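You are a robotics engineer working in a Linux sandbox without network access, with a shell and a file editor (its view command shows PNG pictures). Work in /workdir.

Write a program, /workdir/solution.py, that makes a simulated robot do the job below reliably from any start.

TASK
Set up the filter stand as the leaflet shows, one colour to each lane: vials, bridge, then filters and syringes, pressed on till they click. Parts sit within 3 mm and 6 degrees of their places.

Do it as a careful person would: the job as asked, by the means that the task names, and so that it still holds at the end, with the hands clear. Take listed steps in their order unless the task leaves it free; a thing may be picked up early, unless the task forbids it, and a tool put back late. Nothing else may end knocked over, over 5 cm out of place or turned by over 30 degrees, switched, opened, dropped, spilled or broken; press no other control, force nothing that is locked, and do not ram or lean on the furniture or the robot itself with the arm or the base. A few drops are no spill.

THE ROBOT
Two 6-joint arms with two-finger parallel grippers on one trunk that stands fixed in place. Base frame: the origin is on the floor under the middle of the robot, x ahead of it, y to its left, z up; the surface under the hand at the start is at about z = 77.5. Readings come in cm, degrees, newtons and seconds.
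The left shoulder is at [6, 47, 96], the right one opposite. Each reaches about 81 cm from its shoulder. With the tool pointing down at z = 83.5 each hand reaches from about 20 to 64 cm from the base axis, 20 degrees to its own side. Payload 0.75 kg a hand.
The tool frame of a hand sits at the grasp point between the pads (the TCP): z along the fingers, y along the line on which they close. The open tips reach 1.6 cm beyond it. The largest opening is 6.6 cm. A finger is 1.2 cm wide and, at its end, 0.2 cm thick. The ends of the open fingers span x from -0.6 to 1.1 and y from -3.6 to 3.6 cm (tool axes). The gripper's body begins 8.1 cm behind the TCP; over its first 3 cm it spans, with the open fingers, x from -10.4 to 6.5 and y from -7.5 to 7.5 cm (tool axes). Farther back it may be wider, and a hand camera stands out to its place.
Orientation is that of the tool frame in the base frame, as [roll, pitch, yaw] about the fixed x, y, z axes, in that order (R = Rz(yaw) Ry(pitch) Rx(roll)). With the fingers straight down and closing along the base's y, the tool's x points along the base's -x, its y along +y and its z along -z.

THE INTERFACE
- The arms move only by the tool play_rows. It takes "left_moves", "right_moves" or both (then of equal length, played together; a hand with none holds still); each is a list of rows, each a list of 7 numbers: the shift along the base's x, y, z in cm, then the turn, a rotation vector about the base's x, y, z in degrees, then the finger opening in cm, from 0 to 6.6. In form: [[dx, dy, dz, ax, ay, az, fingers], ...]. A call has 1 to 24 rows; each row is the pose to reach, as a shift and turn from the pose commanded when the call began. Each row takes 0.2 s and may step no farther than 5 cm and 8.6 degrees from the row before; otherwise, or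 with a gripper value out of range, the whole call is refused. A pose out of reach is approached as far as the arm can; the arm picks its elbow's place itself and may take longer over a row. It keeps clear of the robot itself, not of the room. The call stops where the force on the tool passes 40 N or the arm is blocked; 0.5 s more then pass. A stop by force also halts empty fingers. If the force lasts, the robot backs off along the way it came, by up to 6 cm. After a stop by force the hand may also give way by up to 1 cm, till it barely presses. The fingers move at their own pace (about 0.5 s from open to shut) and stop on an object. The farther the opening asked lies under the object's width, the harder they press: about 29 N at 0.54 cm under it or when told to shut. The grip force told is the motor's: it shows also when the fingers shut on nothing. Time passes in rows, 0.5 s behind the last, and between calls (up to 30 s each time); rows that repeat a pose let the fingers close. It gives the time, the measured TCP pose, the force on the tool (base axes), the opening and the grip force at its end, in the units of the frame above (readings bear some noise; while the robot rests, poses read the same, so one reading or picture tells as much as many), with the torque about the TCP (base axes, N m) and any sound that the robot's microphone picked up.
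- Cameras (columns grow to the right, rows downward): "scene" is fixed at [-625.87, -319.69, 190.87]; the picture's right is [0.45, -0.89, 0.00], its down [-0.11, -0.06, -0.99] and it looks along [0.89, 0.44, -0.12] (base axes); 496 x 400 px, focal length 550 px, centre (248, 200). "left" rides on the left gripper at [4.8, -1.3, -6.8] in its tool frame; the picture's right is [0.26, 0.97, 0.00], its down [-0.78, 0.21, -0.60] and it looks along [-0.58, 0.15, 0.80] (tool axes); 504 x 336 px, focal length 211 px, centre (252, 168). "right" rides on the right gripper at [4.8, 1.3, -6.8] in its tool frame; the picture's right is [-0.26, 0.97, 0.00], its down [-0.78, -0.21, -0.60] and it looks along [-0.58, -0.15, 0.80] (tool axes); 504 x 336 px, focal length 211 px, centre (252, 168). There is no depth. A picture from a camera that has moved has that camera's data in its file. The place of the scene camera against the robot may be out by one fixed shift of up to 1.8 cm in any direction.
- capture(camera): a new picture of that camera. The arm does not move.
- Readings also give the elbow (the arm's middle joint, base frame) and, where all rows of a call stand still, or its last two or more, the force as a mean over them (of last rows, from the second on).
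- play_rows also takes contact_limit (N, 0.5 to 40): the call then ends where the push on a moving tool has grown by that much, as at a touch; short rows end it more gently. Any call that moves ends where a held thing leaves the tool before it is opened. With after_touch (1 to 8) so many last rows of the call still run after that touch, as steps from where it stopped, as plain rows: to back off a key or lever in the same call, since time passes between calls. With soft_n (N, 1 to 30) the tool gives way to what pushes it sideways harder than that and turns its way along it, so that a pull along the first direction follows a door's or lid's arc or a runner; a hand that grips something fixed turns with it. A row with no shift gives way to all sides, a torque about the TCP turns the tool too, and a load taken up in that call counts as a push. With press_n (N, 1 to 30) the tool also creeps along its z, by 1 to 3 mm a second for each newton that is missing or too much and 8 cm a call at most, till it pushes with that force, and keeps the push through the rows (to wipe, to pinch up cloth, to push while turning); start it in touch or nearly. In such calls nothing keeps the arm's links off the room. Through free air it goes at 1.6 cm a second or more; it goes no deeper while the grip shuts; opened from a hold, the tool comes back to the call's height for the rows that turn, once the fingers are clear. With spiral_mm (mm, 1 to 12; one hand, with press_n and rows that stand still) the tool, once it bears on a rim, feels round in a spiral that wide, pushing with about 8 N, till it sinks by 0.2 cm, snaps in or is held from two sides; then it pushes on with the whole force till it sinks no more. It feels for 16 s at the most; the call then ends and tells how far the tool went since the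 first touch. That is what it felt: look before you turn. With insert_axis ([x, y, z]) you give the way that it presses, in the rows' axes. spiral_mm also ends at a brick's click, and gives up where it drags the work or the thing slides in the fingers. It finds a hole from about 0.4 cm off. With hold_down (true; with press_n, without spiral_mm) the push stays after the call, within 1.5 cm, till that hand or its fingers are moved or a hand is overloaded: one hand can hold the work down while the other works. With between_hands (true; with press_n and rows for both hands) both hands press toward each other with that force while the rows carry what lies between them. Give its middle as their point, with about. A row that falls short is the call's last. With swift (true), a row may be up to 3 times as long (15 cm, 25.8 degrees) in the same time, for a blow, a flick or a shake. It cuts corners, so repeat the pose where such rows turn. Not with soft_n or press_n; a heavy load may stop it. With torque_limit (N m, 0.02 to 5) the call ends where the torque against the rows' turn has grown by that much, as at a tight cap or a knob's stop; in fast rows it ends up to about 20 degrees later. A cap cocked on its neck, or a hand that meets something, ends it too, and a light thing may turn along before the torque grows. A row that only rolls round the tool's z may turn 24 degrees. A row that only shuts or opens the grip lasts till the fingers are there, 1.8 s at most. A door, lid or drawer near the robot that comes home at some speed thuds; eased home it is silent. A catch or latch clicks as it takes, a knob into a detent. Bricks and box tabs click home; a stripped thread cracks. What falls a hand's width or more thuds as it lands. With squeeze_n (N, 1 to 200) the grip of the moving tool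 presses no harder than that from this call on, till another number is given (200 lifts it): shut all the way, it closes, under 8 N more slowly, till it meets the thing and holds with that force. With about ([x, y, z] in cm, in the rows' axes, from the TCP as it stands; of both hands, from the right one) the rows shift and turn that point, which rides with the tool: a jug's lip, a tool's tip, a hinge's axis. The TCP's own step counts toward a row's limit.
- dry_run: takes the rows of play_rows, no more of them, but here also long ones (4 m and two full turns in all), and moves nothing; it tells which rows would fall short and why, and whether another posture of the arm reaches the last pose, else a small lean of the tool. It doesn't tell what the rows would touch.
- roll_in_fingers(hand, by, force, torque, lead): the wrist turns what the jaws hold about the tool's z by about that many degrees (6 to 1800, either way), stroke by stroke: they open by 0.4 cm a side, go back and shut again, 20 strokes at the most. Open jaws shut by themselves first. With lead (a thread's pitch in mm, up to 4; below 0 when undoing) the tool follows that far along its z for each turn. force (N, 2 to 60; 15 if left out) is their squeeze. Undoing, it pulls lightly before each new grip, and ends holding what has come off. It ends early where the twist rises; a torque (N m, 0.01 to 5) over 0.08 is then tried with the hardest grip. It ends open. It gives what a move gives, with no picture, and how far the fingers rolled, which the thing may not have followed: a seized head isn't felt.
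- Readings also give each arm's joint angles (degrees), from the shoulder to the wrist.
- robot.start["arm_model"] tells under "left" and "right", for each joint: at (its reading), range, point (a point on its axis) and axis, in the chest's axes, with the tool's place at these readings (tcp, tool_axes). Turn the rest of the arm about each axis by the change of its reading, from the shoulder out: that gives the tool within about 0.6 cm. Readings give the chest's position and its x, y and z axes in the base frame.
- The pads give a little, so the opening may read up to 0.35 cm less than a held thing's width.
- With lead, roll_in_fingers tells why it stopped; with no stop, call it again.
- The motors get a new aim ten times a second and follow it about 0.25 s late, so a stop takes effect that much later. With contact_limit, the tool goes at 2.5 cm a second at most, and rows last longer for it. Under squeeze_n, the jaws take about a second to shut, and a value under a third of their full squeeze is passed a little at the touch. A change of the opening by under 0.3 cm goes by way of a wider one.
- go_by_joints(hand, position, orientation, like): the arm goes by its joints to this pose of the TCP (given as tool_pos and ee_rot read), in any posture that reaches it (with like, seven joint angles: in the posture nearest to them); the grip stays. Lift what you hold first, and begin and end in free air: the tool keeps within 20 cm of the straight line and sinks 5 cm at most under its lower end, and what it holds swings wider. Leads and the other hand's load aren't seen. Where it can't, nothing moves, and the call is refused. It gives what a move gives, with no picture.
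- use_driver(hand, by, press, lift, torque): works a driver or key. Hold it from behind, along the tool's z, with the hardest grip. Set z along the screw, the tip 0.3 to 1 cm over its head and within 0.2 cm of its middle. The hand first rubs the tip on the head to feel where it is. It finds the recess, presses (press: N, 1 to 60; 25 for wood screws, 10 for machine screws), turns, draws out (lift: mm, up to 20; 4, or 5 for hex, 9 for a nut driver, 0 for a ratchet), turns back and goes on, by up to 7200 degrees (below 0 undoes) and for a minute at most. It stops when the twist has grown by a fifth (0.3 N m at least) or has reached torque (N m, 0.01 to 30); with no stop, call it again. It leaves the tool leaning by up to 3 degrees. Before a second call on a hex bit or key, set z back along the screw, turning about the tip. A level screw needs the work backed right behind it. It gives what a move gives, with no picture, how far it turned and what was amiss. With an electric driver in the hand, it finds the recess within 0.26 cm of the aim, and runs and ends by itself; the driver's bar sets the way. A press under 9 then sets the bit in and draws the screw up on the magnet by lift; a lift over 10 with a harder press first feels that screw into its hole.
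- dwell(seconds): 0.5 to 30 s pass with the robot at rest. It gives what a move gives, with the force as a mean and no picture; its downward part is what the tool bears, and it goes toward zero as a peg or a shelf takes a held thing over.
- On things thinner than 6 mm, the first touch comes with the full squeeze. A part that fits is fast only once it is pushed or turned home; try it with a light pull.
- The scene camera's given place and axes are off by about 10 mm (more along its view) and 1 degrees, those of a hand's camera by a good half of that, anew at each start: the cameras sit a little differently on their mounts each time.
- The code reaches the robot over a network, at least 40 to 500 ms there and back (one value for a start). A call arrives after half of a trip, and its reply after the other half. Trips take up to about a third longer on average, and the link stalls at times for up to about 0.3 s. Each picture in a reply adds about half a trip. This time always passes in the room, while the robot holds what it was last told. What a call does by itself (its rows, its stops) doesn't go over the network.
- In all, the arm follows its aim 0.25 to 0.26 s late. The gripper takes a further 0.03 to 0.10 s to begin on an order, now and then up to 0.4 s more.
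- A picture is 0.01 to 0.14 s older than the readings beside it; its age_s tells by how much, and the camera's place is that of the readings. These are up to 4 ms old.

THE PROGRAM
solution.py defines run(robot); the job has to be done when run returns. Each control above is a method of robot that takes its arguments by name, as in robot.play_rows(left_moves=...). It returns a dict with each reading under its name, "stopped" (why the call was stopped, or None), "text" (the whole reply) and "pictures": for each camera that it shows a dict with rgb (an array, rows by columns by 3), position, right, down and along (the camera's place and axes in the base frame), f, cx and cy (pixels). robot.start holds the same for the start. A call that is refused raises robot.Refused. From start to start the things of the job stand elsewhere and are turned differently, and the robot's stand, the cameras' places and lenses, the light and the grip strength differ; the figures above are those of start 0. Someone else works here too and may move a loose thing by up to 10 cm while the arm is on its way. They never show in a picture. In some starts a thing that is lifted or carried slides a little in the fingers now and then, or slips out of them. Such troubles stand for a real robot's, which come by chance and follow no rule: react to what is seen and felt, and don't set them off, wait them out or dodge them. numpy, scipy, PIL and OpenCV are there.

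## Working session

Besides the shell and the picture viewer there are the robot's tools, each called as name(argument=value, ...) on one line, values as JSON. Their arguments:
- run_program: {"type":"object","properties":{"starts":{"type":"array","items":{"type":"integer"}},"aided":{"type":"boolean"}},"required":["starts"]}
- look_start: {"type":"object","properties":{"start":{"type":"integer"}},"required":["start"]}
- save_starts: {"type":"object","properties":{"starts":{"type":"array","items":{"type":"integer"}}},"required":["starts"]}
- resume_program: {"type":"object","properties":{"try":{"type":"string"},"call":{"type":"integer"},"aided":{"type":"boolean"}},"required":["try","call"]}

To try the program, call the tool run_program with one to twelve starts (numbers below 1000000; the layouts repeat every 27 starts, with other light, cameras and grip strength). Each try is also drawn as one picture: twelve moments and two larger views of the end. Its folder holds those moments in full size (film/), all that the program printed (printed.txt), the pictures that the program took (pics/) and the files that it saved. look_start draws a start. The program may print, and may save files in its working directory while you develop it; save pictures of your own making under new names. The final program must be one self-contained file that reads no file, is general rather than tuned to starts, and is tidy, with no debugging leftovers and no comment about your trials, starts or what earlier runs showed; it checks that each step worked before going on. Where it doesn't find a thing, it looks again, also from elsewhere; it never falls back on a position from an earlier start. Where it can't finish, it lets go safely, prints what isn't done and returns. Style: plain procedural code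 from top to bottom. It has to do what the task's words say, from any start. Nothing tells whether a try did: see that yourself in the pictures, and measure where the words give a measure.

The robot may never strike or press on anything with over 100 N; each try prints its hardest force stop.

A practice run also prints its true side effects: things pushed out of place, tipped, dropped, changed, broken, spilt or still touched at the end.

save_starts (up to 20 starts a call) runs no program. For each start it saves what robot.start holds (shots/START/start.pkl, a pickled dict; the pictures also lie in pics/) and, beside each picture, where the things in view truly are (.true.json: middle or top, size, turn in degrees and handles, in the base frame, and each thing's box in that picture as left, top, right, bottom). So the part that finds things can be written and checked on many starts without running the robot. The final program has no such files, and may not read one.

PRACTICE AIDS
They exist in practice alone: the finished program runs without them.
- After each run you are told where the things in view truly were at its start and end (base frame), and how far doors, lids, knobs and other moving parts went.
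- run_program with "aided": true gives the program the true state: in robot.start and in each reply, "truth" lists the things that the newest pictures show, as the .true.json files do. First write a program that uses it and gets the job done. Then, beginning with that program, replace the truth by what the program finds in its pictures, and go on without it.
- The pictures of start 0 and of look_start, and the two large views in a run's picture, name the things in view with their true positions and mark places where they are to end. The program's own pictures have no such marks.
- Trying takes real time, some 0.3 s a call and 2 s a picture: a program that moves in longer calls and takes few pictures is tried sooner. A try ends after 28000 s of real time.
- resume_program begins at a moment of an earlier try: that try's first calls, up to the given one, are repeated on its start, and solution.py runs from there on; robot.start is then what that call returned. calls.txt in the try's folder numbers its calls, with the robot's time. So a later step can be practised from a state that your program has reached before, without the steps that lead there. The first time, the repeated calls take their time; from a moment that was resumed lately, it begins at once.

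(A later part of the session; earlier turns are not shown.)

```bash
cd /workdir && cat src/c_fit.py src/d_move.py
```

```text
# ---------------------------------------------------------------- fitting shapes to pictures

EDGE_BIAS, FAINTEST = .15, 3.5


def project(Y, lens):
    return Y[:, :2] / np.maximum(Y[:, 2:], .3) * lens[0] + lens[1:]


def in_picture(u, depth, margin=4):
    return (depth > 1) & (u[:, 0] > margin) & (u[:, 0] < 503 - margin) & (u[:, 1] > margin) & (u[:, 1] < 335 - margin)


def edge_normals(edges, t, R, lens):
    P, T, I = (v @ R.T for v in edges[:3])
    P = P + t
    u = project(P, lens)
    along, inward = project(P + .01 * T, lens) - u, project(P + .01 * I, lens) - u
    n = np.c_[along[:, 1], -along[:, 0]]
    n /= np.linalg.norm(n, axis=1, keepdims=True) + 1e-12
    return P, u, n * -np.sign((n * inward).sum(1))[:, None]


def peak(values, weights):
    """Where each row has its weighted maximum, between the samples, and how high that is."""
    j = np.argmax((values * weights)[:, 1:-1], 1) + 1
    k = np.arange(len(j))
    a, b, c = values[k, j - 1], values[k, j], values[k, j + 1]
    return j + np.clip(.5 * (a - c) / np.minimum(a - 2 * b + c, -1e-6), -1, 1), np.where((b >= a) & (b >= c), b, 0)


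def edge_offsets(img, u, n, channel, width):
    """How far out along each normal the feature's edge lies (px), by its colour and by its light, and its strength."""
    s = np.arange(-width - 3, width + 3.01, .5)
    at = (u[:, None] + n[:, None] * s[None, :, None]).astype(np.float32)
    across = np.c_[-n[:, 1], n[:, 0]].astype(np.float32)
    profile = sum(cv2.remap(img, at[..., 0] + k * across[:, :1], at[..., 1] + k * across[:, 1:], cv2.INTER_CUBIC,
                            borderMode=cv2.BORDER_REPLICATE) for k in (-.7, 0, .7)) / 3
    coded, linear = (v[:, :-4] + 2 * v[:, 1:-3] - 2 * v[:, 3:-1] - v[:, 4:] for v in (profile / 4, profile ** 2))
    s = s[2:-2]
    drop = np.einsum('nsk,nk->ns', coded, CHANNELS[channel]) + .25 * (channel < BRIGHT)[:, None] * abs(coded.mean(2))
    j, strength = peak(drop, np.exp(-.5 * (s / (width + .5)) ** 2) * (abs(s) <= width + .01))
    near = abs(np.arange(len(s)) - j[:, None]) <= 2.5
    step = (linear * near[..., None]).sum(1)
    exact, height = peak(np.einsum('nsk,nk->ns', linear, step), near)
    return s[0] + .5 * j, s[0] + .5 * np.where(height > 0, exact, j), strength


def pose_gap(a, b):
    """The shift (cm) and turn (degrees) from pose a to pose b, in a's axes."""
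    return np.r_[(b[0] - a[0]) @ a[1], np.degrees(cv2.Rodrigues(a[1].T @ b[1])[0].ravel())]


def nudge(a, d):
    return a[0] + a[1] @ d[:3], a[1] @ turn(d[3:])


def compose(a, b):
    return a[0] + a[1] @ b[0], a[1] @ b[1]


def placed(points, pose):
    return points @ pose[1].T + pose[0]


def invert(a):
    return -a[0] @ a[1], a[1].T


def carry(b):
    """How a nudge of a pose shows in the pose b that rides on it."""
    A = np.zeros((6, 6))
    A[:3, :3] = A[3:, 3:] = b[1].T
    A[:3, 3:] = b[1].T @ np.radians(np.cross(EYE, b[0]).T)
    return A


def edge_slopes(edges, rel, lens):
    """Where edge samples show, their outward normals, and how far a nudge of the pose moves them out (px)."""
    P, u, n = edge_normals(edges, *rel, lens)
    z = np.maximum(P[:, 2:], .3)
    g = (np.c_[n, -(n * P[:, :2]).sum(1, keepdims=True) / z] * lens[0] / z) @ rel[1]
    return u, n, np.c_[g, np.radians(np.cross(edges[0], g))], in_picture(u, P[:, 2])


def fit(pic, edges_at, rel, cov, width, prior=None):
    """Moves the pose rel (thing in camera) till the edges lie on the picture's. Gives None if too little shows."""
    prior = rel if prior is None else prior
    firm = np.linalg.inv(cov)
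    widths = np.r_[np.geomspace(width, 1.5, int(2.5 + 2.5 * np.log(width))), 1.5]
    for step, width in enumerate(widths):
        if step in (0, len(widths) // 2):
            edges = edges_at(rel)
            if len(edges[0]) < 12:
                return None
        u, n, J, seen = edge_slopes(edges, rel, pic['lens'])
        rough, off, strength = edge_offsets(pic['img'], u, n, edges[3], width)
        w = (seen & (strength > FAINTEST)) / (1 + (off / (.3 * width)) ** 2) ** 2 / max(.45, .3 * width) ** 2
        J = np.c_[J, edges[3][:, None] == np.arange(6)]
        A, b = J.T @ (J * w[:, None]), J.T @ (w * off)
        bias = A[:6, 6:] / (np.diag(A)[6:] + EDGE_BIAS ** -2)
        info, pull = A[:6, :6] - bias @ A[6:, :6], b[:6] - bias @ b[6:]
        last = rel
        rel = nudge(rel, np.linalg.solve(info + firm, pull - firm @ pose_gap(prior, rel)))
    if seen.sum() < 12:
        return None
    good = seen & (strength > FAINTEST) & (abs(rough) < max(1, .05 * pic['lens'][0] / norm(rel[0])))
    tinted = seen & (edges[3] < BRIGHT)
    return dict(rel=rel, at=last, info=info, pull=pull, count=int(good.sum()), share=good.sum() / seen.sum(),
                tinted=int(tinted.sum()), match=good[tinted if tinted.sum() > 8 else seen].mean())


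# ---------------------------------------------------------------- driving the arms

ROBOT = {}
ARMS = {'left': {}, 'right': {}}
SOUNDS = []


def read_pose(reply, h):
    return np.array(reply[h + '_tool_pos'], float), Rot.from_euler('xyz', reply[h + '_ee_rot'], degrees=True).as_matrix()


def note(reply):
    for h, arm in ARMS.items():
        arm.update(q=joints(h, *read_pose(reply, h)), opening=reply[h + '_opening'])
    SOUNDS.extend(re.findall('snap|click|pop|thud', str(reply.get('heard'))))


def jaw(h):
    return true_pose(h, ARMS[h]['q'], ARMS[h]['cal'])


def friction(h, q):
    """How far each joint sags from its command, and the half width of the band in which it sticks."""
    p, R, points, axes = chain(h, q)
    reach = norm((p - 12 * R[:, 2] - points[0])[:2]) - 33
    low = np.array([-.2, -.1 + .02 * reach, 0, -.1, -.15, -.1])
    high = np.array([.2, 1.4 + .06 * reach, .85, .1, .25, .1])
    return (low + high) / 2, (high - low) / 2


def between(h, a, b, shift, angle):
    """Joint steps from a to b, none of which moves the tool by more than shift or angle."""
    n = max(1, int(np.ceil(abs(b - a).max() / 12)))
    while True:
        path = [a + (b - a) * k / n for k in range(n + 1)]
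        poses = [chain(h, q)[:2] for q in path]
        gaps = np.array([pose_gap(u, v) for u, v in zip(poses, poses[1:])])
        worst = max(np.linalg.norm(gaps[:, :3], axis=1).max() / shift, np.linalg.norm(gaps[:, 3:], axis=1).max() / angle)
        if worst <= 1:
            return path[1:]
        n = max(n + 1, int(n * worst))


def play(h, commands):
    """Plays joint commands as rows. Gives False if the arm was stopped on its way."""
    arm = ARMS[h]
    path = [q for a, b in zip([arm['command']] + commands, commands) for q in between(h, a, b, 4.8, 8.3)]
    for i in range(0, len(path), 24):
        p0, R0 = chain(h, arm['command'])[:2]
        poses = [chain(h, q)[:2] for q in path[i:i + 24]]
        rows = [[float(v) for v in (*(p - p0), *unturn(R @ R0.T), arm['grip'])] for p, R in poses]
        reply = ROBOT['it'].play_rows(**{h + '_moves': rows})
        note(reply)
        arm['command'] = path[i:i + 24][-1]
        if reply['stopped'] or 'out of reach' in reply['text'] or norm(read_pose(reply, h)[0] - poses[-1][0]) > 9:
            arm.update(command=arm['q'].copy(), lead=np.zeros(6), exact=False)
            return False
    return True


def follow(h, path):
    """Takes the arm through these joint readings, commanding ahead by sag and friction."""
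    arm = ARMS[h]
    commands = []
    for last, q in zip([arm['q']] + path, path):
        arm['lead'] = np.clip(arm['lead'] + (q - last) / .06, -1, 1)
        sag, band = friction(h, q)
        commands.append(q - sag + arm['lead'] * band)
    return play(h, commands + commands[-1:])


def straight(h, start, goal, step):
    """Joint readings along the straight line between two poses of the jaws."""
    gap = pose_gap(start, goal)
    n = int(np.ceil(max(norm(gap[:3]) / step, norm(gap[3:]) / 5, .1)))
    return [aim(h, *nudge(start, gap * k / n), ARMS[h]['cal']) for k in range(1, n + 1)]


def glide(h, goal, step=1.5):
    return follow(h, straight(h, jaw(h), goal, step))


def synchronise(h):
    """Makes the commanded pose known again, which it isn't at the start or after a stop."""
    arm = ARMS[h]
    q = arm['q'] - friction(h, arm['q'])[0]
    p, R = chain(h, q)[:2]
    try:
        reply = ROBOT['it'].go_by_joints(hand=h, position=p.tolist(), like=np.insert(q, 2, 0).tolist(),
                                         orientation=Rot.from_matrix(R).as_euler('xyz', degrees=True).tolist())
    except ROBOT['it'].Refused:
        return
    note(reply)
    arm.update(command=q, lead=np.zeros(6), exact=not reply['stopped'])


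def inch(h, dq, rows=2):
    """A small step of single joints from the last command; the others rest amid their friction."""
    arm = ARMS[h]
    lead = np.where(abs(dq) > .02, np.sign(dq), 0)
    start = arm['command'] + (lead - arm['lead']) * friction(h, arm['q'])[1] * [.8, .85, .58, .8, .8, .8]
    arm['lead'] = lead
    return play(h, [start + dq * k / rows for k in range(1, rows + 1)] + [start + dq])


def levers(h, point):
    """How far a point that rides with the tool goes for a degree of each joint."""
    p, R, points, axes = chain(h, ARMS[h]['q'])
    return np.radians(np.cross(axes, point - points)).T


def centre(h, offset, spot, tolerance):
    """Brings a point given in the jaw frame over a spot, where the shoulder alone will lower it."""
    for _ in range(5):
        p, R = jaw(h)
        point = p + R @ offset
        J = levers(h, point)
        miss = spot - point
        miss = miss[:2] - J[:2, 1] * miss[2] / J[2, 1]
        if norm(miss) < tolerance:
            return True
        A = J[:2, [0, 2]] - np.outer(J[:2, 1], J[2, [0, 2]]) / J[2, 1]
        dq = np.linalg.solve(A.T @ A + .004 * np.eye(2), A.T @ miss)
        dq = np.clip(dq * (abs(dq) * np.linalg.norm(A, axis=0) > .5 * tolerance), -.5, .5) * [.9, .75]
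        if not inch(h, np.array([dq[0], 0, dq[1], 0, 0, 0])):
            break
    return False


def sink(h, depth):
    """Lowers the tool by the shoulder alone, which pushes straight down and not aside."""
    dq = depth / -levers(h, jaw(h)[0])[2, 1]
    return inch(h, np.array([0, dq, 0, 0, 0, 0]), int(np.ceil(depth / .2)))


def swung(h, pose, rise):
    """The pose from which the shoulder alone lowers the jaws by rise to the given one."""
    q = aim(h, *pose, ARMS[h]['cal'])
    return true_pose(h, q - [0, np.degrees(rise / norm((pose[0] - shoulder(h))[:2])), 0, 0, 0, 0], ARMS[h]['cal'])


def set_grip(h, opening):
    ARMS[h]['grip'] = opening
    inch(h, np.zeros(6), 3)
    if opening > 0 and abs(ARMS[h]['opening'] - opening) > .3:
        inch(h, np.zeros(6), 3)
```

```bash
cd /workdir && cat src/e_world.py
```

```text
# ---------------------------------------------------------------- what is known of arms and things

PARTS = [colour + ' ' + kind for kind in ('vial', 'filter', 'syringe') for colour in COLOURS]
SUPPORTS = ['stand', 'filter block', 'syringe block']
NAMES = ['stand', 'bridge'] + PARTS + SUPPORTS[1:] + ['monitor']
SIZE = 2 * 27 + 6 * len(NAMES)
ORIGIN = np.zeros(3), EYE
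CAL_SIGMA = np.r_[[2.5] * 6, .01, .7, .7, .5, .5, .2, .6, .6, .4, [.06] * 3, [.15] * 3]
SHAPE_SIGMA = np.array([.012, .012, .012, .06, .06, .06])
GRIPPED, SLIPPED, NUDGED = [.15, .03, .15, 1.5, 3, 1.5], [.4, .05, .4, 2, 8, 2], [.5, .5, 0, 0, 0, 3]
THINGS = {}
COV = np.zeros((SIZE, SIZE))


def reset_belief(states, sigma):
    COV[states] = COV[:, states] = 0
    COV[states, states] = np.diag(np.square(sigma))


def spread(name, pose, sigma):
    """The covariance of a thing's pose, from sigma along and about the axes of the hand or the support that it is on."""
    A = carry(pose) if THINGS[name]['on'] in ARMS else np.kron(np.eye(2), pose[1].T)
    cov = A @ np.diag(np.square(sigma)) @ A.T
    if THINGS[name]['colour'] is not None:
        cov[5] = cov[:, 5] = 0
    return cov


def loosen(name, sigma):
    """Allows for a thing having shifted."""
    thing = THINGS[name]
    COV[thing['states'], thing['states']] += spread(name, thing['pose'], sigma)


def put(name, on, pose, sigma):
    """Takes a thing to be at this pose on the table (None), on another thing or in a hand."""
    THINGS[name].update(on=on, pose=pose)
    reset_belief(THINGS[name]['states'], np.zeros(6))
    loosen(name, sigma)


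def known(kinds=None):
    return [name for name, thing in THINGS.items() if thing['pose'] is not None and (kinds is None or thing['kind'] in kinds)]


def where(name):
    if name is None:
        return ORIGIN
    if name in ARMS:
        return jaw(name)
    return compose(where(THINGS[name]['on']), THINGS[name]['pose'])


def root(name):
    """The hand that carries a thing, or else the thing at the bottom of its stack."""
    return name if name in ARMS or THINGS[name]['on'] is None else root(THINGS[name]['on'])


def slope(name, q=None):
    """How the pose of a thing, or of a hand at the readings q, depends on all that is estimated."""
    H = np.zeros((6, SIZE))
    if name in ARMS:
        arm = ARMS[name]
        q = arm['q'] if q is None else q
        back = np.kron(np.eye(2), true_pose(name, q, arm['cal'])[1].T)
        J = back @ jacobian(name, q + arm['cal'][:6])
        H[:, arm['states']] = np.c_[J, J * loads(name, q), back[:, :3], np.eye(6)]
    elif name is not None:
        H = carry(THINGS[name]['pose']) @ slope(THINGS[name]['on'])
        H[:, THINGS[name]['states']] = np.eye(6)
    return H


def camera(pic):
    arm = ARMS[pic['hand']]
    return compose(true_pose(pic['hand'], pic['q'], arm['cal']), arm['camera'])


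def camera_slope(pic):
    arm = ARMS[pic['hand']]
    H = carry(arm['camera']) @ slope(pic['hand'], pic['q'])
    H[:, arm['camera states']] = np.eye(6)
    return H


def relation(pic, name):
    rel = compose(invert(camera(pic)), where(name))
    return rel, slope(name) - carry(rel) @ camera_slope(pic)


def age(pic):
    """The part of the jaws' offset that no model explains fades as the posture changes."""
    arm = ARMS[pic['hand']]
    keep = np.exp(-.02 - norm(pic['q'] - arm['last seen']) / 50)
    states = slice(arm['states'].stop - 6, arm['states'].stop)
    arm['cal'][15:] *= keep
    COV[states] *= keep
    COV[:, states] *= keep
    COV[states, states] += np.diag((1 - keep ** 2) * CAL_SIGMA[15:] ** 2)
    arm['last seen'] = pic['q']


def weigh(pic, name, found):
    """The Kalman step that a fit asks for: its change of the state and of the covariance, and how surprising it is."""
    rel, H = relation(pic, name)
    PH = COV @ H.T
    gap = pose_gap(rel, found['at'])
    if THINGS[name]['colour'] is not None:
        gap[5] = 0
    doubt = SHAPE_SIGMA + np.radians(norm(gap[3:])) * np.repeat([norm(gap[:3]), norm(gap[3:])], 3)
    damping = np.eye(6) + found['info'] @ (H @ PH + np.diag(doubt ** 2))
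    force = np.linalg.solve(damping, found['pull'] + found['info'] @ gap)
    return PH @ force, PH @ np.linalg.solve(damping, found['info']) @ PH.T, force @ H @ PH @ force


def absorb(step, shrink):
    for arm in ARMS.values():
        arm['cal'] += step[arm['states']]
        arm['camera'] = nudge(arm['camera'], step[arm['camera states']])
    for name in known():
        THINGS[name]['pose'] = nudge(THINGS[name]['pose'], step[THINGS[name]['states']])
    COV[:] -= (shrink + shrink.T) / 2


# ---------------------------------------------------------------- finding things in pictures

HUES = [(3, 18), (47, 20), (131, 35), (219, 25)]
REST = {'stand': 0, 'bridge': 0, 'vial': 0, 'filter': 1.0, 'syringe': .8}
TINT = {'vial': (D['v0'], D['vr'], 9), 'filter': (D['f0'], D['fr'], 4.5), 'syringe': (D['s0'], D['sr'], 8)}
PATCH = {'stand': (-3.2, 1.94), 'bridge': (0, 2.84)}
# For a part that has fallen: where along it the middle of a coloured spot may be, and the tilts at which it comes to rest
MIDDLES = {'vial': (2.9,), 'filter': (1.45,), 'syringe': (6.7, 8.2), 'bridge': (2.8,)}
ATTITUDES = {'vial': (93,), 'filter': (35, 141), 'syringe': (87,)}
FAINT, FAIR, CLEAR = .38, .48, .55
OPAQUE = {'vial': 1, 'syringe': 4}
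BARE, BARE_CORNER = np.zeros((34, 100), bool), np.array([26, -40])


def shot_pose(shot):
    axes = np.array([shot['right'], shot['down'], shot['along']]).T
    return np.array(shot['position'], float), Rot.from_matrix(axes).as_matrix()


def balanced(rgb):
    """A picture without its colour cast; most of the room is grey."""
    img = np.asarray(rgb, np.float32)
    pixels = img[::4, ::4].reshape(-1, 3)
    pixels = pixels[(pixels.min(1) > 35) & (pixels.max(1) < 245)]
    return img / np.median(pixels / pixels.mean(1, keepdims=True), 0).clip(.85, 1.15) if len(pixels) > 500 else img


def picture(h, shot):
    img = balanced(shot['rgb'])
    lens = np.array([shot['f'], shot['cx'] - .5, shot['cy'] - .5])
    hue, saturation, value = cv2.split(cv2.cvtColor(cv2.GaussianBlur(img, (0, 0), .7) / 255, cv2.COLOR_RGB2HSV))
    blobs = []
    for colour, (middle, width) in enumerate(HUES):
        mask = (abs(wrap(hue - middle)) < width) & (saturation > .36) & (saturation * value > .09)
        n, labels, stats = cv2.connectedComponentsWithStats(mask.astype(np.uint8))[:3]
        for k in np.flatnonzero(stats[1:, 4] > 12) + 1:
            pixels = np.argwhere(labels == k)[:, ::-1]
            blobs.append((colour, np.c_[(pixels - lens[1:]) / lens[0], np.ones(len(pixels))]))
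    q = joints(h, *compose(shot_pose(shot), invert(ARMS[h]['mount'])))
    return dict(hand=h, img=img, lens=lens, blobs=blobs, fingers=fingers(ARMS[h]['opening'], 7.5), q=q)


def find_fingers(h, pics):
    """Learns how the camera sits on the hand from the open fingers in its pictures."""
    arm = ARMS[h]
    mean = dict(pics[0], img=np.mean([pic['img'] for pic in pics], 0))
    grey = cv2.GaussianBlur(np.log(mean['img'].mean(2) + 10), (0, 0), 1)
    edges, rel = finger_outline(arm['opening']), invert(arm['mount'])
    P, u, n = edge_normals(edges, *rel, mean['lens'])
    across = np.arange(-1.8, 1.85, .12)
    shifts = np.array([[x, y, z] for z in np.arange(-2.7, 2.8, .3) for x in across for y in across])
    u = project((P + shifts[:, None]).reshape(-1, 3), mean['lens']).reshape(len(shifts), -1, 2)
    outside, inside = (cv2.remap(grey, (u + k * n).astype(np.float32), None, cv2.INTER_LINEAR, borderMode=cv2.BORDER_REPLICATE)
                       for k in (3, -3))
    shift = shifts[np.clip(outside - inside, -.5, .5).mean(1).argmax()]
    cov = carry(rel) @ np.diag([.3, .3, .8, .36, .36, .36]) @ carry(rel).T
    found = fit(mean, lambda _: edges, (rel[0] + shift, rel[1]), cov, 8, rel)
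    if found and found['share'] > .4:
        rel, cov = found['rel'], np.linalg.inv(found['info'] + np.linalg.inv(cov))
    arm['camera'] = invert(rel)
    arm['camera cov'] = carry(arm['camera']) @ cov @ carry(arm['camera']).T + np.diag([.02 ** 2] * 3 + [.05 ** 2] * 3)


def viewer(pic, name):
    """A function that gives the edges of a thing which nothing hides, at any pose in this picture."""
    thing, back = THINGS[name], invert(camera(pic))
    kind = thing['kind']
    others = [(compose(back, where(other)), SOLIDS[THINGS[other]['kind']]) for other in known() if other != name]

    def edges_at(rel):
        eye = invert(rel)[0]
        edges = flank(eye) if kind == 'bridge' and abs(back[1][:, 2] @ rel[1][:, 1]) > .7 else outline(kind, thing['colour'], eye)
        P = edges[0] @ rel[1].T + rel[0]
        keep = in_picture(project(P, pic['lens']), P[:, 2])
        if kind == 'syringe' and thing['on'] not in ARMS:
            keep &= edges[3] < BRIGHT
        keep[keep] = ~hidden(eye, edges[0][keep], SOLIDS[kind][:OPAQUE.get(kind)], -.06)
        for pose, solids in [(invert(ARMS[pic['hand']]['camera']), pic['fingers'])] + others:
            if keep.any():
                keep[keep] = ~hidden(-pose[0] @ pose[1], (P[keep] - pose[0]) @ pose[1], solids, .06)
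        return [v[keep] for v in edges]
    return edges_at


def fallen(pose):
    return pose[1][2, 2] < .94


def lying(kind, spot, yaw, tilt, middle):
    """The pose of a part that rests on the table at this tilt, with the given point of its axis over the spot."""
    R = rz(yaw) @ turn([tilt, 0, 0])
    return np.r_[spot[:2] - middle * R[:2, 2], TABLE - (CLOUDS[kind] @ R[2]).min()], R


def clutter(name):
    """A search tree of the spots on the table that other things take."""
    others = [other for other in known() if other != name and root(other) not in ARMS]
    points = [placed(CLOUDS[THINGS[other]['kind']], where(other))[:, :2] for other in others]
    return cKDTree(np.concatenate(points + [np.zeros((1, 2))]))


def white_bars(pic):
    """Poses at which the bridge, lying on its side, would explain narrow white bars in the picture."""
    eye, axes = camera(pic)
    cells = np.moveaxis(np.mgrid[15:72:.4, -70:70:.4, TABLE + 2 * D['bb']:TABLE + 4], 0, -1)[:, :, 0]
    u = project((cells.reshape(-1, 3) - eye) @ axes, pic['lens']).reshape(*cells.shape[:2], 2)
    plan = cv2.remap(pic['img'].min(2), u.astype(np.float32), None, cv2.INTER_LINEAR)
    P, _, inward, _ = flank([0, 1, 0])
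    peaks = []
    for yaw in range(0, 360, 3):
        R, kernels = rz(yaw) @ turn([90, 0, 0]), np.zeros((2, 71, 71), np.float32)
        for sign in (-1, 1):
            i, j = (((P + .45 * sign * inward) @ R[:2].T / .4).round().astype(int) + 35).T
            np.add.at(kernels, ((P[:, 2] > 2.7) * 1, i, j), sign)
        score = np.minimum(*[cv2.filter2D(plan, -1, kernel / abs(kernel).sum()) for kernel in kernels])
        peaks.append((score.max(), lying('bridge', cells.reshape(-1, 3)[score.argmax()], yaw, 90, 0)))
    peaks = [top for k, top in enumerate(peaks) if top[0] > max(peaks[k - 1][0], peaks[(k + 1) % len(peaks)][0])]
    taken, deck = clutter('bridge'), span([-10, 0, 2.2], [10, 0, 2.2])
    return [pose for _, pose in sorted(peaks, key=lambda top: -top[0]) if np.median(taken.query(placed(deck, pose)[:, :2])[0]) > 1][:4]


def guesses(pic, name, tipped):
    """Poses at which a thing, upright or tipped over, would explain coloured spots of the picture."""
    thing, (eye, axes) = THINGS[name], camera(pic)
    kind, out, spots = thing['kind'], [], []
    if kind in PATCH and tipped:
        return white_bars(pic) if kind == 'bridge' else []
    for colour, rays in pic['blobs']:
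        rays = rays @ axes.T
        if kind in PATCH or (tipped and colour == thing['colour']):
            ray, z, radius, area = rays.mean(0), TABLE + (1.5 if tipped else PATCH[kind][1]), 0, 8 if tipped else 5.5
        elif colour == thing['colour']:
            ray = rays[np.argmin(rays[:, 2] / np.linalg.norm(rays, axis=1))]
            z, radius, area = TABLE + REST[kind] + TINT[kind][0], *TINT[kind][1:]
        else:
            continue
        depth = (z - eye[2]) / min(ray[2], -1e-3)
        spot = eye + depth * ray + radius * np.r_[ray[:2], 0] / norm(ray[:2])
        if 15 < spot[0] < 85 and abs(spot[1]) < 85 and .15 < len(rays) * (depth / pic['lens'][0]) ** 2 / norm(ray) / area < 2.5:
            spots.append((colour, spot))
    if tipped:
        return [lying(kind, spot, *way) for _, spot in spots if spot[0] < 70
                for way in itertools.product(range(0, 360, 20), ATTITUDES[kind], MIDDLES[kind])]
    if kind not in PATCH:
        return [(np.r_[spot[:2], TABLE + REST[kind]], EYE) for _, spot in spots]
    for (i, a), (j, b) in sorted(((a, b) for a in spots for b in spots if a[0] < b[0]), key=lambda v: v[0][0] - v[1][0]):
        scale, R = (LANES[j] - LANES[i]) / max(norm(b - a), .1), rz(bearing(b - a))
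        p = eye + ((a + b) / 2 - eye) * (scale if j - i > 1 else 1) - R @ [(LANES[i] + LANES[j]) / 2, *PATCH[kind]]
        if .75 < scale < 1.3 and all(norm(p - other[0]) > 4 or norm(R - other[1]) > .3 for other in out):
            out.append((p, R))
    return out


def convincing(found, match=FAIR):
    return found is not None and found['match'] > match and found['share'] > .7 * match and found['count'] >= 14


def looseness(name, pose):
    """How far a thing that merely stands or lies somewhere may be from this pose."""
    kind = THINGS[name]['kind']
    if fallen(pose):
        return np.array([5, 5, 1.2, 7, 7, 20])
    if kind in TINT:
        return np.array([5, 5, .3 if kind == 'vial' else .05, .7, .7, 0])
    return np.array([5, 5, .03, .1, .1, 20])


def settled(pose, name):
    """A nearly upright pose set level on the table, or in the block."""
    level = np.r_[pose[0][:2], TABLE + REST.get(THINGS[name]['kind'], 0)], rz(bearing(pose[1][:, 0]))
    return pose if fallen(pose) else level


def set_loose(name, pose, share=1.0):
    """Takes a thing to stand or lie about at this pose."""
    put(name, None, settled(pose, name), looseness(name, pose) * share)


def candidates(pic, name, near=None, tipped=False):
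    """All good fits of a thing to the picture, if need be only within near cm of its last place."""
    view, H, edges_at, out = camera(pic), camera_slope(pic), viewer(pic, name), []
    for pose in guesses(pic, name, tipped):
        rel = compose(invert(view), pose)
        cov = carry(rel) @ H @ COV @ H.T @ carry(rel).T + np.diag(SHAPE_SIGMA ** 2)
        if near is not None and norm((pose[0] - where(name)[0])[:2]) > near + 3 * np.sqrt(cov[0, 0] + cov[1, 1]):
            continue
        width = np.clip(pic['lens'][0] / norm(rel[0]) * (1.5 if THINGS[name]['kind'] in PATCH else .7), 3.5, 14)
        cov, prior = cov + spread(name, pose, looseness(name, pose)), compose(invert(view), settled(pose, name))
        found = fit(pic, edges_at, rel, cov, width, prior)
        if tipped and convincing(found, .3):
            found = fit(pic, edges_at, found['rel'], cov, 3, prior)
        if convincing(found, CLEAR) and (found['count'] >= 35 and found['match'] > .7 if tipped and name == 'bridge' else found['tinted'] >= 40):
            found.update(pose=compose(view, found['rel']), score=found['count'] * found['match'] ** 4)
            out.append(found)
    return out


def track(pic, name, match=FAIR):
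    """Refines the belief by a thing that shows where it is expected. Gives None if it can't show there at all."""
    rel, H = relation(pic, name)
    cov = H @ COV @ H.T + np.diag(SHAPE_SIGMA ** 2)
    edges_at = viewer(pic, name)
    edges = edges_at(rel)
    if len(edges[0]) < 24:
        return None
    J = edge_slopes(edges, rel, pic['lens'])[2]
    blur = np.sqrt(np.einsum('ni,ij,nj->n', J, cov, J).max())
    found = fit(pic, edges_at, rel, cov, np.clip(2.5 * blur + 1.5, 3, pic['lens'][0] / norm(rel[0]) + 3))
    if convincing(found, match):
        step, shrink, surprise = weigh(pic, name, found)
        if surprise < 30:
            absorb(step, shrink)
            explain(pic, edges, found['rel'])
            if THINGS[name]['on'] is None and THINGS[name]['kind'] in ('vial', 'filter'):
                tell_ends(pic, name, found['rel'])
            return True
    return False


def tell_ends(pic, name, rel):
    """Sums what speaks for a part's top being its top: a vial's narrow neck, a filter's white face. Turns the belief over if need be."""
    thing, middle = THINGS[name], MIDDLES[THINGS[name]['kind']][0] * UP
    eye = invert(rel)[0] - middle
    steep, across = eye[2] / norm(eye), rz(bearing(eye))[:, 1]

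    def colours(points):
        u = project(points @ rel[1].T + rel[0], pic['lens']).astype(np.float32)
        return cv2.remap(pic['img'], u[None], None, cv2.INTER_LINEAR, borderMode=cv2.BORDER_REPLICATE)[0] + 10
    if thing['kind'] == 'vial':
        light = [[[np.log(colours(s * r * across + span((z - .2) * UP, (z + .2) * UP)).mean()) for r in (1.26, 1.6)]
                  for s in (-1, 1)] for z in (.55, 5.35)]
        foot, neck = np.minimum(abs(np.diff(light)), .3).mean((1, 2))
        thing['ends'] += (foot - neck) * (1 - steep ** 2)
    else:
        face = colours(ring(0, D['f1'] if steep > 0 else D['f0'], .75, 16, 0)[0])
        thing['ends'] += (np.median(face.min(1) / face.max(1)) - .65) * steep
    if thing['ends'] < 0:
        thing['ends'] *= -1
        set_loose(name, compose(thing['pose'], (2 * middle, turn([180, 0, 0]))), .2)


def tell_lanes(pic):
    """Which end of a fallen bridge is which shows only in its colours. Turns the belief round if they say so."""
    rel, evidence = relation(pic, 'bridge')[0], 0
    eye = invert(rel)[0]
    for k, x in enumerate(LANES):
        P = placed(ring(x, D['deck'], 1.1, 12, k)[0], rel)
        u = project(P, pic['lens'])
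        colours = pic['img'][tuple(u[in_picture(u, P[:, 2])].astype(int).T[::-1])] + 10
        evidence += (colours @ (CHANNELS[k] - CHANNELS[3 - k]) / colours.max(1)).sum() / 12
    if evidence < -.6 and eye[2] - D['deck'] > .2 * norm(eye):
        thing = THINGS['bridge']
        put('bridge', thing['on'], compose(thing['pose'], (np.zeros(3), rz(180))), GRIPPED if thing['on'] else [.3, .3, .2, 2, 2, 2])


def notice_slip(pic, name):
    """Moves the belief if a part shows clearly better as slid in the fingers, or swung about their closing line."""
    thing, edges_at = THINGS[name], viewer(pic, name)
    hand = invert(ARMS[thing['on']]['camera'])
    down = -jaw(thing['on'])[1][2] * [1, 0, 1]

    def slid(drop, angle, sigma):
        rel = compose(hand, compose((drop * down, ry(angle)), thing['pose']))
        return fit(pic, edges_at, rel, spread(name, thing['pose'], sigma) + np.diag(SHAPE_SIGMA ** 2), 6)
    still = slid(0, 0, GRIPPED)
    angles = (0,) if convincing(still) else (0, -8, 8, -16, 16, -26, 26, -38, 38)
    fits = [slid(drop, angle, SLIPPED) for drop in (0, .4, -.4, .8, 1.3) for angle in angles]
    best = max((found for found in fits if convincing(found, FAINT)), key=lambda found: found['count'], default=None)
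    if best and best['count'] > 1.15 * (still['count'] if still else 0) + 4:
        put(name, thing['on'], compose(invert(hand), best['rel']), GRIPPED)


def explain(pic, edges, rel):
    """Takes the coloured spots that belong to a thing out of those that are still to be explained."""
    P = edges[0] @ rel[1].T + rel[0]
    for colour in range(4):
        u = (P[:, :2] / P[:, 2:])[edges[3] == colour].astype(np.float32)
        if len(u) > 2:
            rim = cv2.convexHull(u)
            pic['blobs'] = [(k, rays) for k, rays in pic['blobs']
                            if k != colour or cv2.pointPolygonTest(rim, rays[:, :2].mean(0).tolist(), False) < 0]


def refind(pic, name, near):
    """Looks for a loose thing round its last place, and takes it as moved only if nothing else explains it."""
    last = where(name)
    fits = [f for f in candidates(pic, name, near, fallen(last)) if f['pose'][1][:, 2] @ last[1][:, 2] > 0]
    if not fits:
        return False
    found = max(fits, key=lambda f: f['score'])
    if fallen(last) or weigh(pic, name, found)[2] > 30 or (THINGS[name]['colour'] is None and abs(pose_gap(last, found['pose'])[5]) > 20):
        set_loose(name, found['pose'])
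    absorb(*weigh(pic, name, found)[:2])
    return True


def retrack(pic, name):
    """Tracks a thing anew, allowing for the stand or block under it having been nudged."""
    before = COV.copy()
    loosen(root(name), NUDGED)
    if track(pic, name, CLEAR):
        return True
    COV[:] = before
    return False


def discover(name, pics, least=0.0, attitudes=(False,)):
    """Places a thing where most pictures agree on it, if their support is enough."""
    found = [[f for tipped in attitudes for f in candidates(pic, name, None, tipped)] for pic in pics]
    best = least, None, None
    for pic, f in ((pic, f) for pic, fits in zip(pics, found) for f in fits):
        alike = [[g['score'] for g in fits if norm(g['pose'][0] - f['pose'][0]) < 3 and g['pose'][1][:, 2] @ f['pose'][1][:, 2] > .95]
                 for fits in found]
        best = max(best, (f['score'] + sum(max(scores, default=0) for scores in alike), pic, f), key=lambda option: option[0])
    pic, f = best[1:]
    if f:
        set_loose(name, f['pose'])
        age(pic)
        absorb(*weigh(pic, name, f)[:2])
    return f is not None


def recover(name, pics, least):
    """Finds a thing that may have fallen in the pictures, and which way round it lies."""
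    if not discover(name, pics, least, (False, True)):
        return False
    THINGS[name]['ends'] = .05 if fallen(where(name)) else .4
    for pic in sorted(pics, key=lambda pic: norm(relation(pic, name)[0][0])):
        age(pic)
        track(pic, name)
    return True


def place_block(kind):
    """The block lies under the row of parts that stand in it."""
    spots = np.array([where(name)[0] for name in known([kind])])
    if len(spots) > 1:
        along = np.linalg.svd(spots[:, :2] - spots[:, :2].mean(0))[2][0]
        offsets = spots[:, :2] @ along
        middle = spots[:, :2].mean(0) + along * ((offsets.min() + offsets.max()) / 2 - offsets.mean())
        put(kind + ' block', None, (np.r_[middle, TABLE], rz(bearing(along))), [.3, .3, .03, .1, .1, 2])


def follow_block(kind, before, seen):
    """Where parts have moved and their block is gone from its place, it has taken the unseen ones along."""
    names = [name for name in known([kind, kind + ' block']) if THINGS[name]['on'] is None and not fallen(where(name))]
    shown = [name for name in names if seen[name]]
    old, new = np.array([before[name] for name in shown]), np.array([where(name)[0] for name in shown])
    if shown and not seen[kind + ' block'] and norm(new - old) > 1.5:
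        R = rz(bearing(new[-1] - new[0]) - bearing(old[-1] - old[0]))
        for name in set(names) - set(shown):
            pose = new.mean(0) + R @ (where(name)[0] - old.mean(0)), R @ where(name)[1]
            set_loose(name, pose, np.array([.12, .12, 1, 1, 1, .2]))


def screen_rays(pic):
    """Eye and direction of rays through a picture, each with 1 where it meets dark blue and -1 where something else."""
    img = cv2.resize(pic['img'], None, fx=1 / 8, fy=1 / 8, interpolation=cv2.INTER_AREA) + 1
    light = img.mean(2) / np.percentile(img.mean(2), 95)
    blue = img[..., 2] / img[..., :2].mean(2)
    blue = (blue > 1.14 * np.median(blue[light > .25])) & (light > .14) & (light < .4) & (img[..., 0] > .75 * img[..., 1])
    signs = np.where(cv2.morphologyEx(blue.astype(np.uint8), cv2.MORPH_OPEN, np.ones((2, 2), np.uint8)), 1, np.where(light > .3, -1, 0))
    cells, (eye, axes) = np.argwhere(signs), camera(pic)
    rays = np.c_[(8 * cells[:, ::-1] + 3.5 - pic['lens'][1:]) / pic['lens'][0], np.ones(len(cells))] @ axes.T
    return np.c_[np.tile(eye, (len(rays), 1)), rays, signs[tuple(cells.T)]]


def place_monitor(pics):
    """Lays the monitor's screen over the dark blue in the pictures."""
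    sights = [rays for rays in map(screen_rays, pics) if (rays[:, 6] > 0).sum() > 10]
    if not sights:
        return
    eyes, rays, signs = np.split(np.concatenate(sights), [3, 6], 1)
    best = 0, np.array([55.0, 0, TABLE]), -90
    for reach, step, sweep in (((24, 90), 3, range(-60, 61, 10)), ((6, 6), 1, range(-18, 19, 3)), ((2, 2), .4, range(-5, 6))):
        middle, yaw = best[1:]
        for R in [rz(yaw + angle) for angle in sweep]:
            E, V, slides = (eyes - middle) @ R, rays @ R, np.arange(-reach[1], reach[1] + .1, step)
            for y in np.arange(-reach[0], reach[0] + .1, step):
                t = (y - E[:, 1]) / V[:, 1]
                level = (t > 0) & (abs(E[:, 2] + t * V[:, 2] - 20.5) < 12.5)
                scores = (abs((E[:, 0] + t * V[:, 0])[level] - slides[:, None]) < 15) @ signs[level, 0]
                if scores.max() > best[0]:
                    best = scores.max(), middle + R @ [slides[scores.argmax()], y, 0], bearing(R[:, 0])
    if best[0] > .4 * (signs > 0).sum():
        put('monitor', None, (best[1], rz(best[2])), np.zeros(6))


def map_table(pics):
    """Marks the square centimetres of the table that show bare in front of the fingers."""
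    cells = np.argwhere(np.ones_like(BARE))
    votes = np.zeros(len(cells))
    for pic in pics:
        eye, axes = camera(pic)
        Y = (np.c_[cells + BARE_CORNER, np.full(len(cells), TABLE)] - eye) @ axes
        u = project(Y, pic['lens'])
        seen = in_picture(u, Y[:, 2]) & (u[:, 1] < 115)
        if seen.sum() > 200:
            column, row = u[seen].astype(int).T
            light = pic['img'][row, column].max(1)
            votes[seen] += np.where(light < 1.7 * np.percentile(light, 30), 1, -.6)
    BARE[:] = cv2.erode((votes > 0).reshape(BARE.shape).astype(np.uint8), np.ones((3, 3), np.uint8))


def study(pics):
    """Finds the things in a round of pictures, and with them the errors of the arms."""
    for name in ['stand', 'bridge'] + PARTS:
        if THINGS[name]['pose'] is not None or discover(name, pics):
            for pic in sorted(pics, key=lambda pic: norm(relation(pic, name)[0][0])):
                age(pic)
                if track(pic, name) is False:
                    found = max(candidates(pic, name, 1), key=lambda f: f['score'], default=None)
                    if found and weigh(pic, name, found)[2] < 30:
                        absorb(*weigh(pic, name, found)[:2])


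def begin_belief():
    for arm in ARMS.values():
        reset_belief(arm['states'], CAL_SIGMA)
        reset_belief(arm['camera states'], np.zeros(6))
        COV[arm['camera states'], arm['camera states']] = arm['camera cov']


def begin(start):
    note(start)
    for k, (h, arm) in enumerate(ARMS.items()):
        mount = compose(invert(read_pose(start, h)), shot_pose(start['pictures'][h]))
        arm.update({'command': arm['q'].copy(), 'lead': np.zeros(6), 'exact': False, 'grip': 6.6, 'cal': np.zeros(21),
                    'mount': mount, 'camera': mount, 'last seen': arm['q'],
                    'states': slice(27 * k, 27 * k + 21), 'camera states': slice(27 * k + 21, 27 * k + 27)})
    for k, name in enumerate(NAMES):
        colour, kind = (COLOURS.index(name.split()[0]), name.split()[1]) if name in PARTS else (None, name)
        THINGS[name] = dict(kind=kind, colour=colour, pose=None, on=None, ends=np.inf, states=slice(54 + 6 * k, 60 + 6 * k))
```

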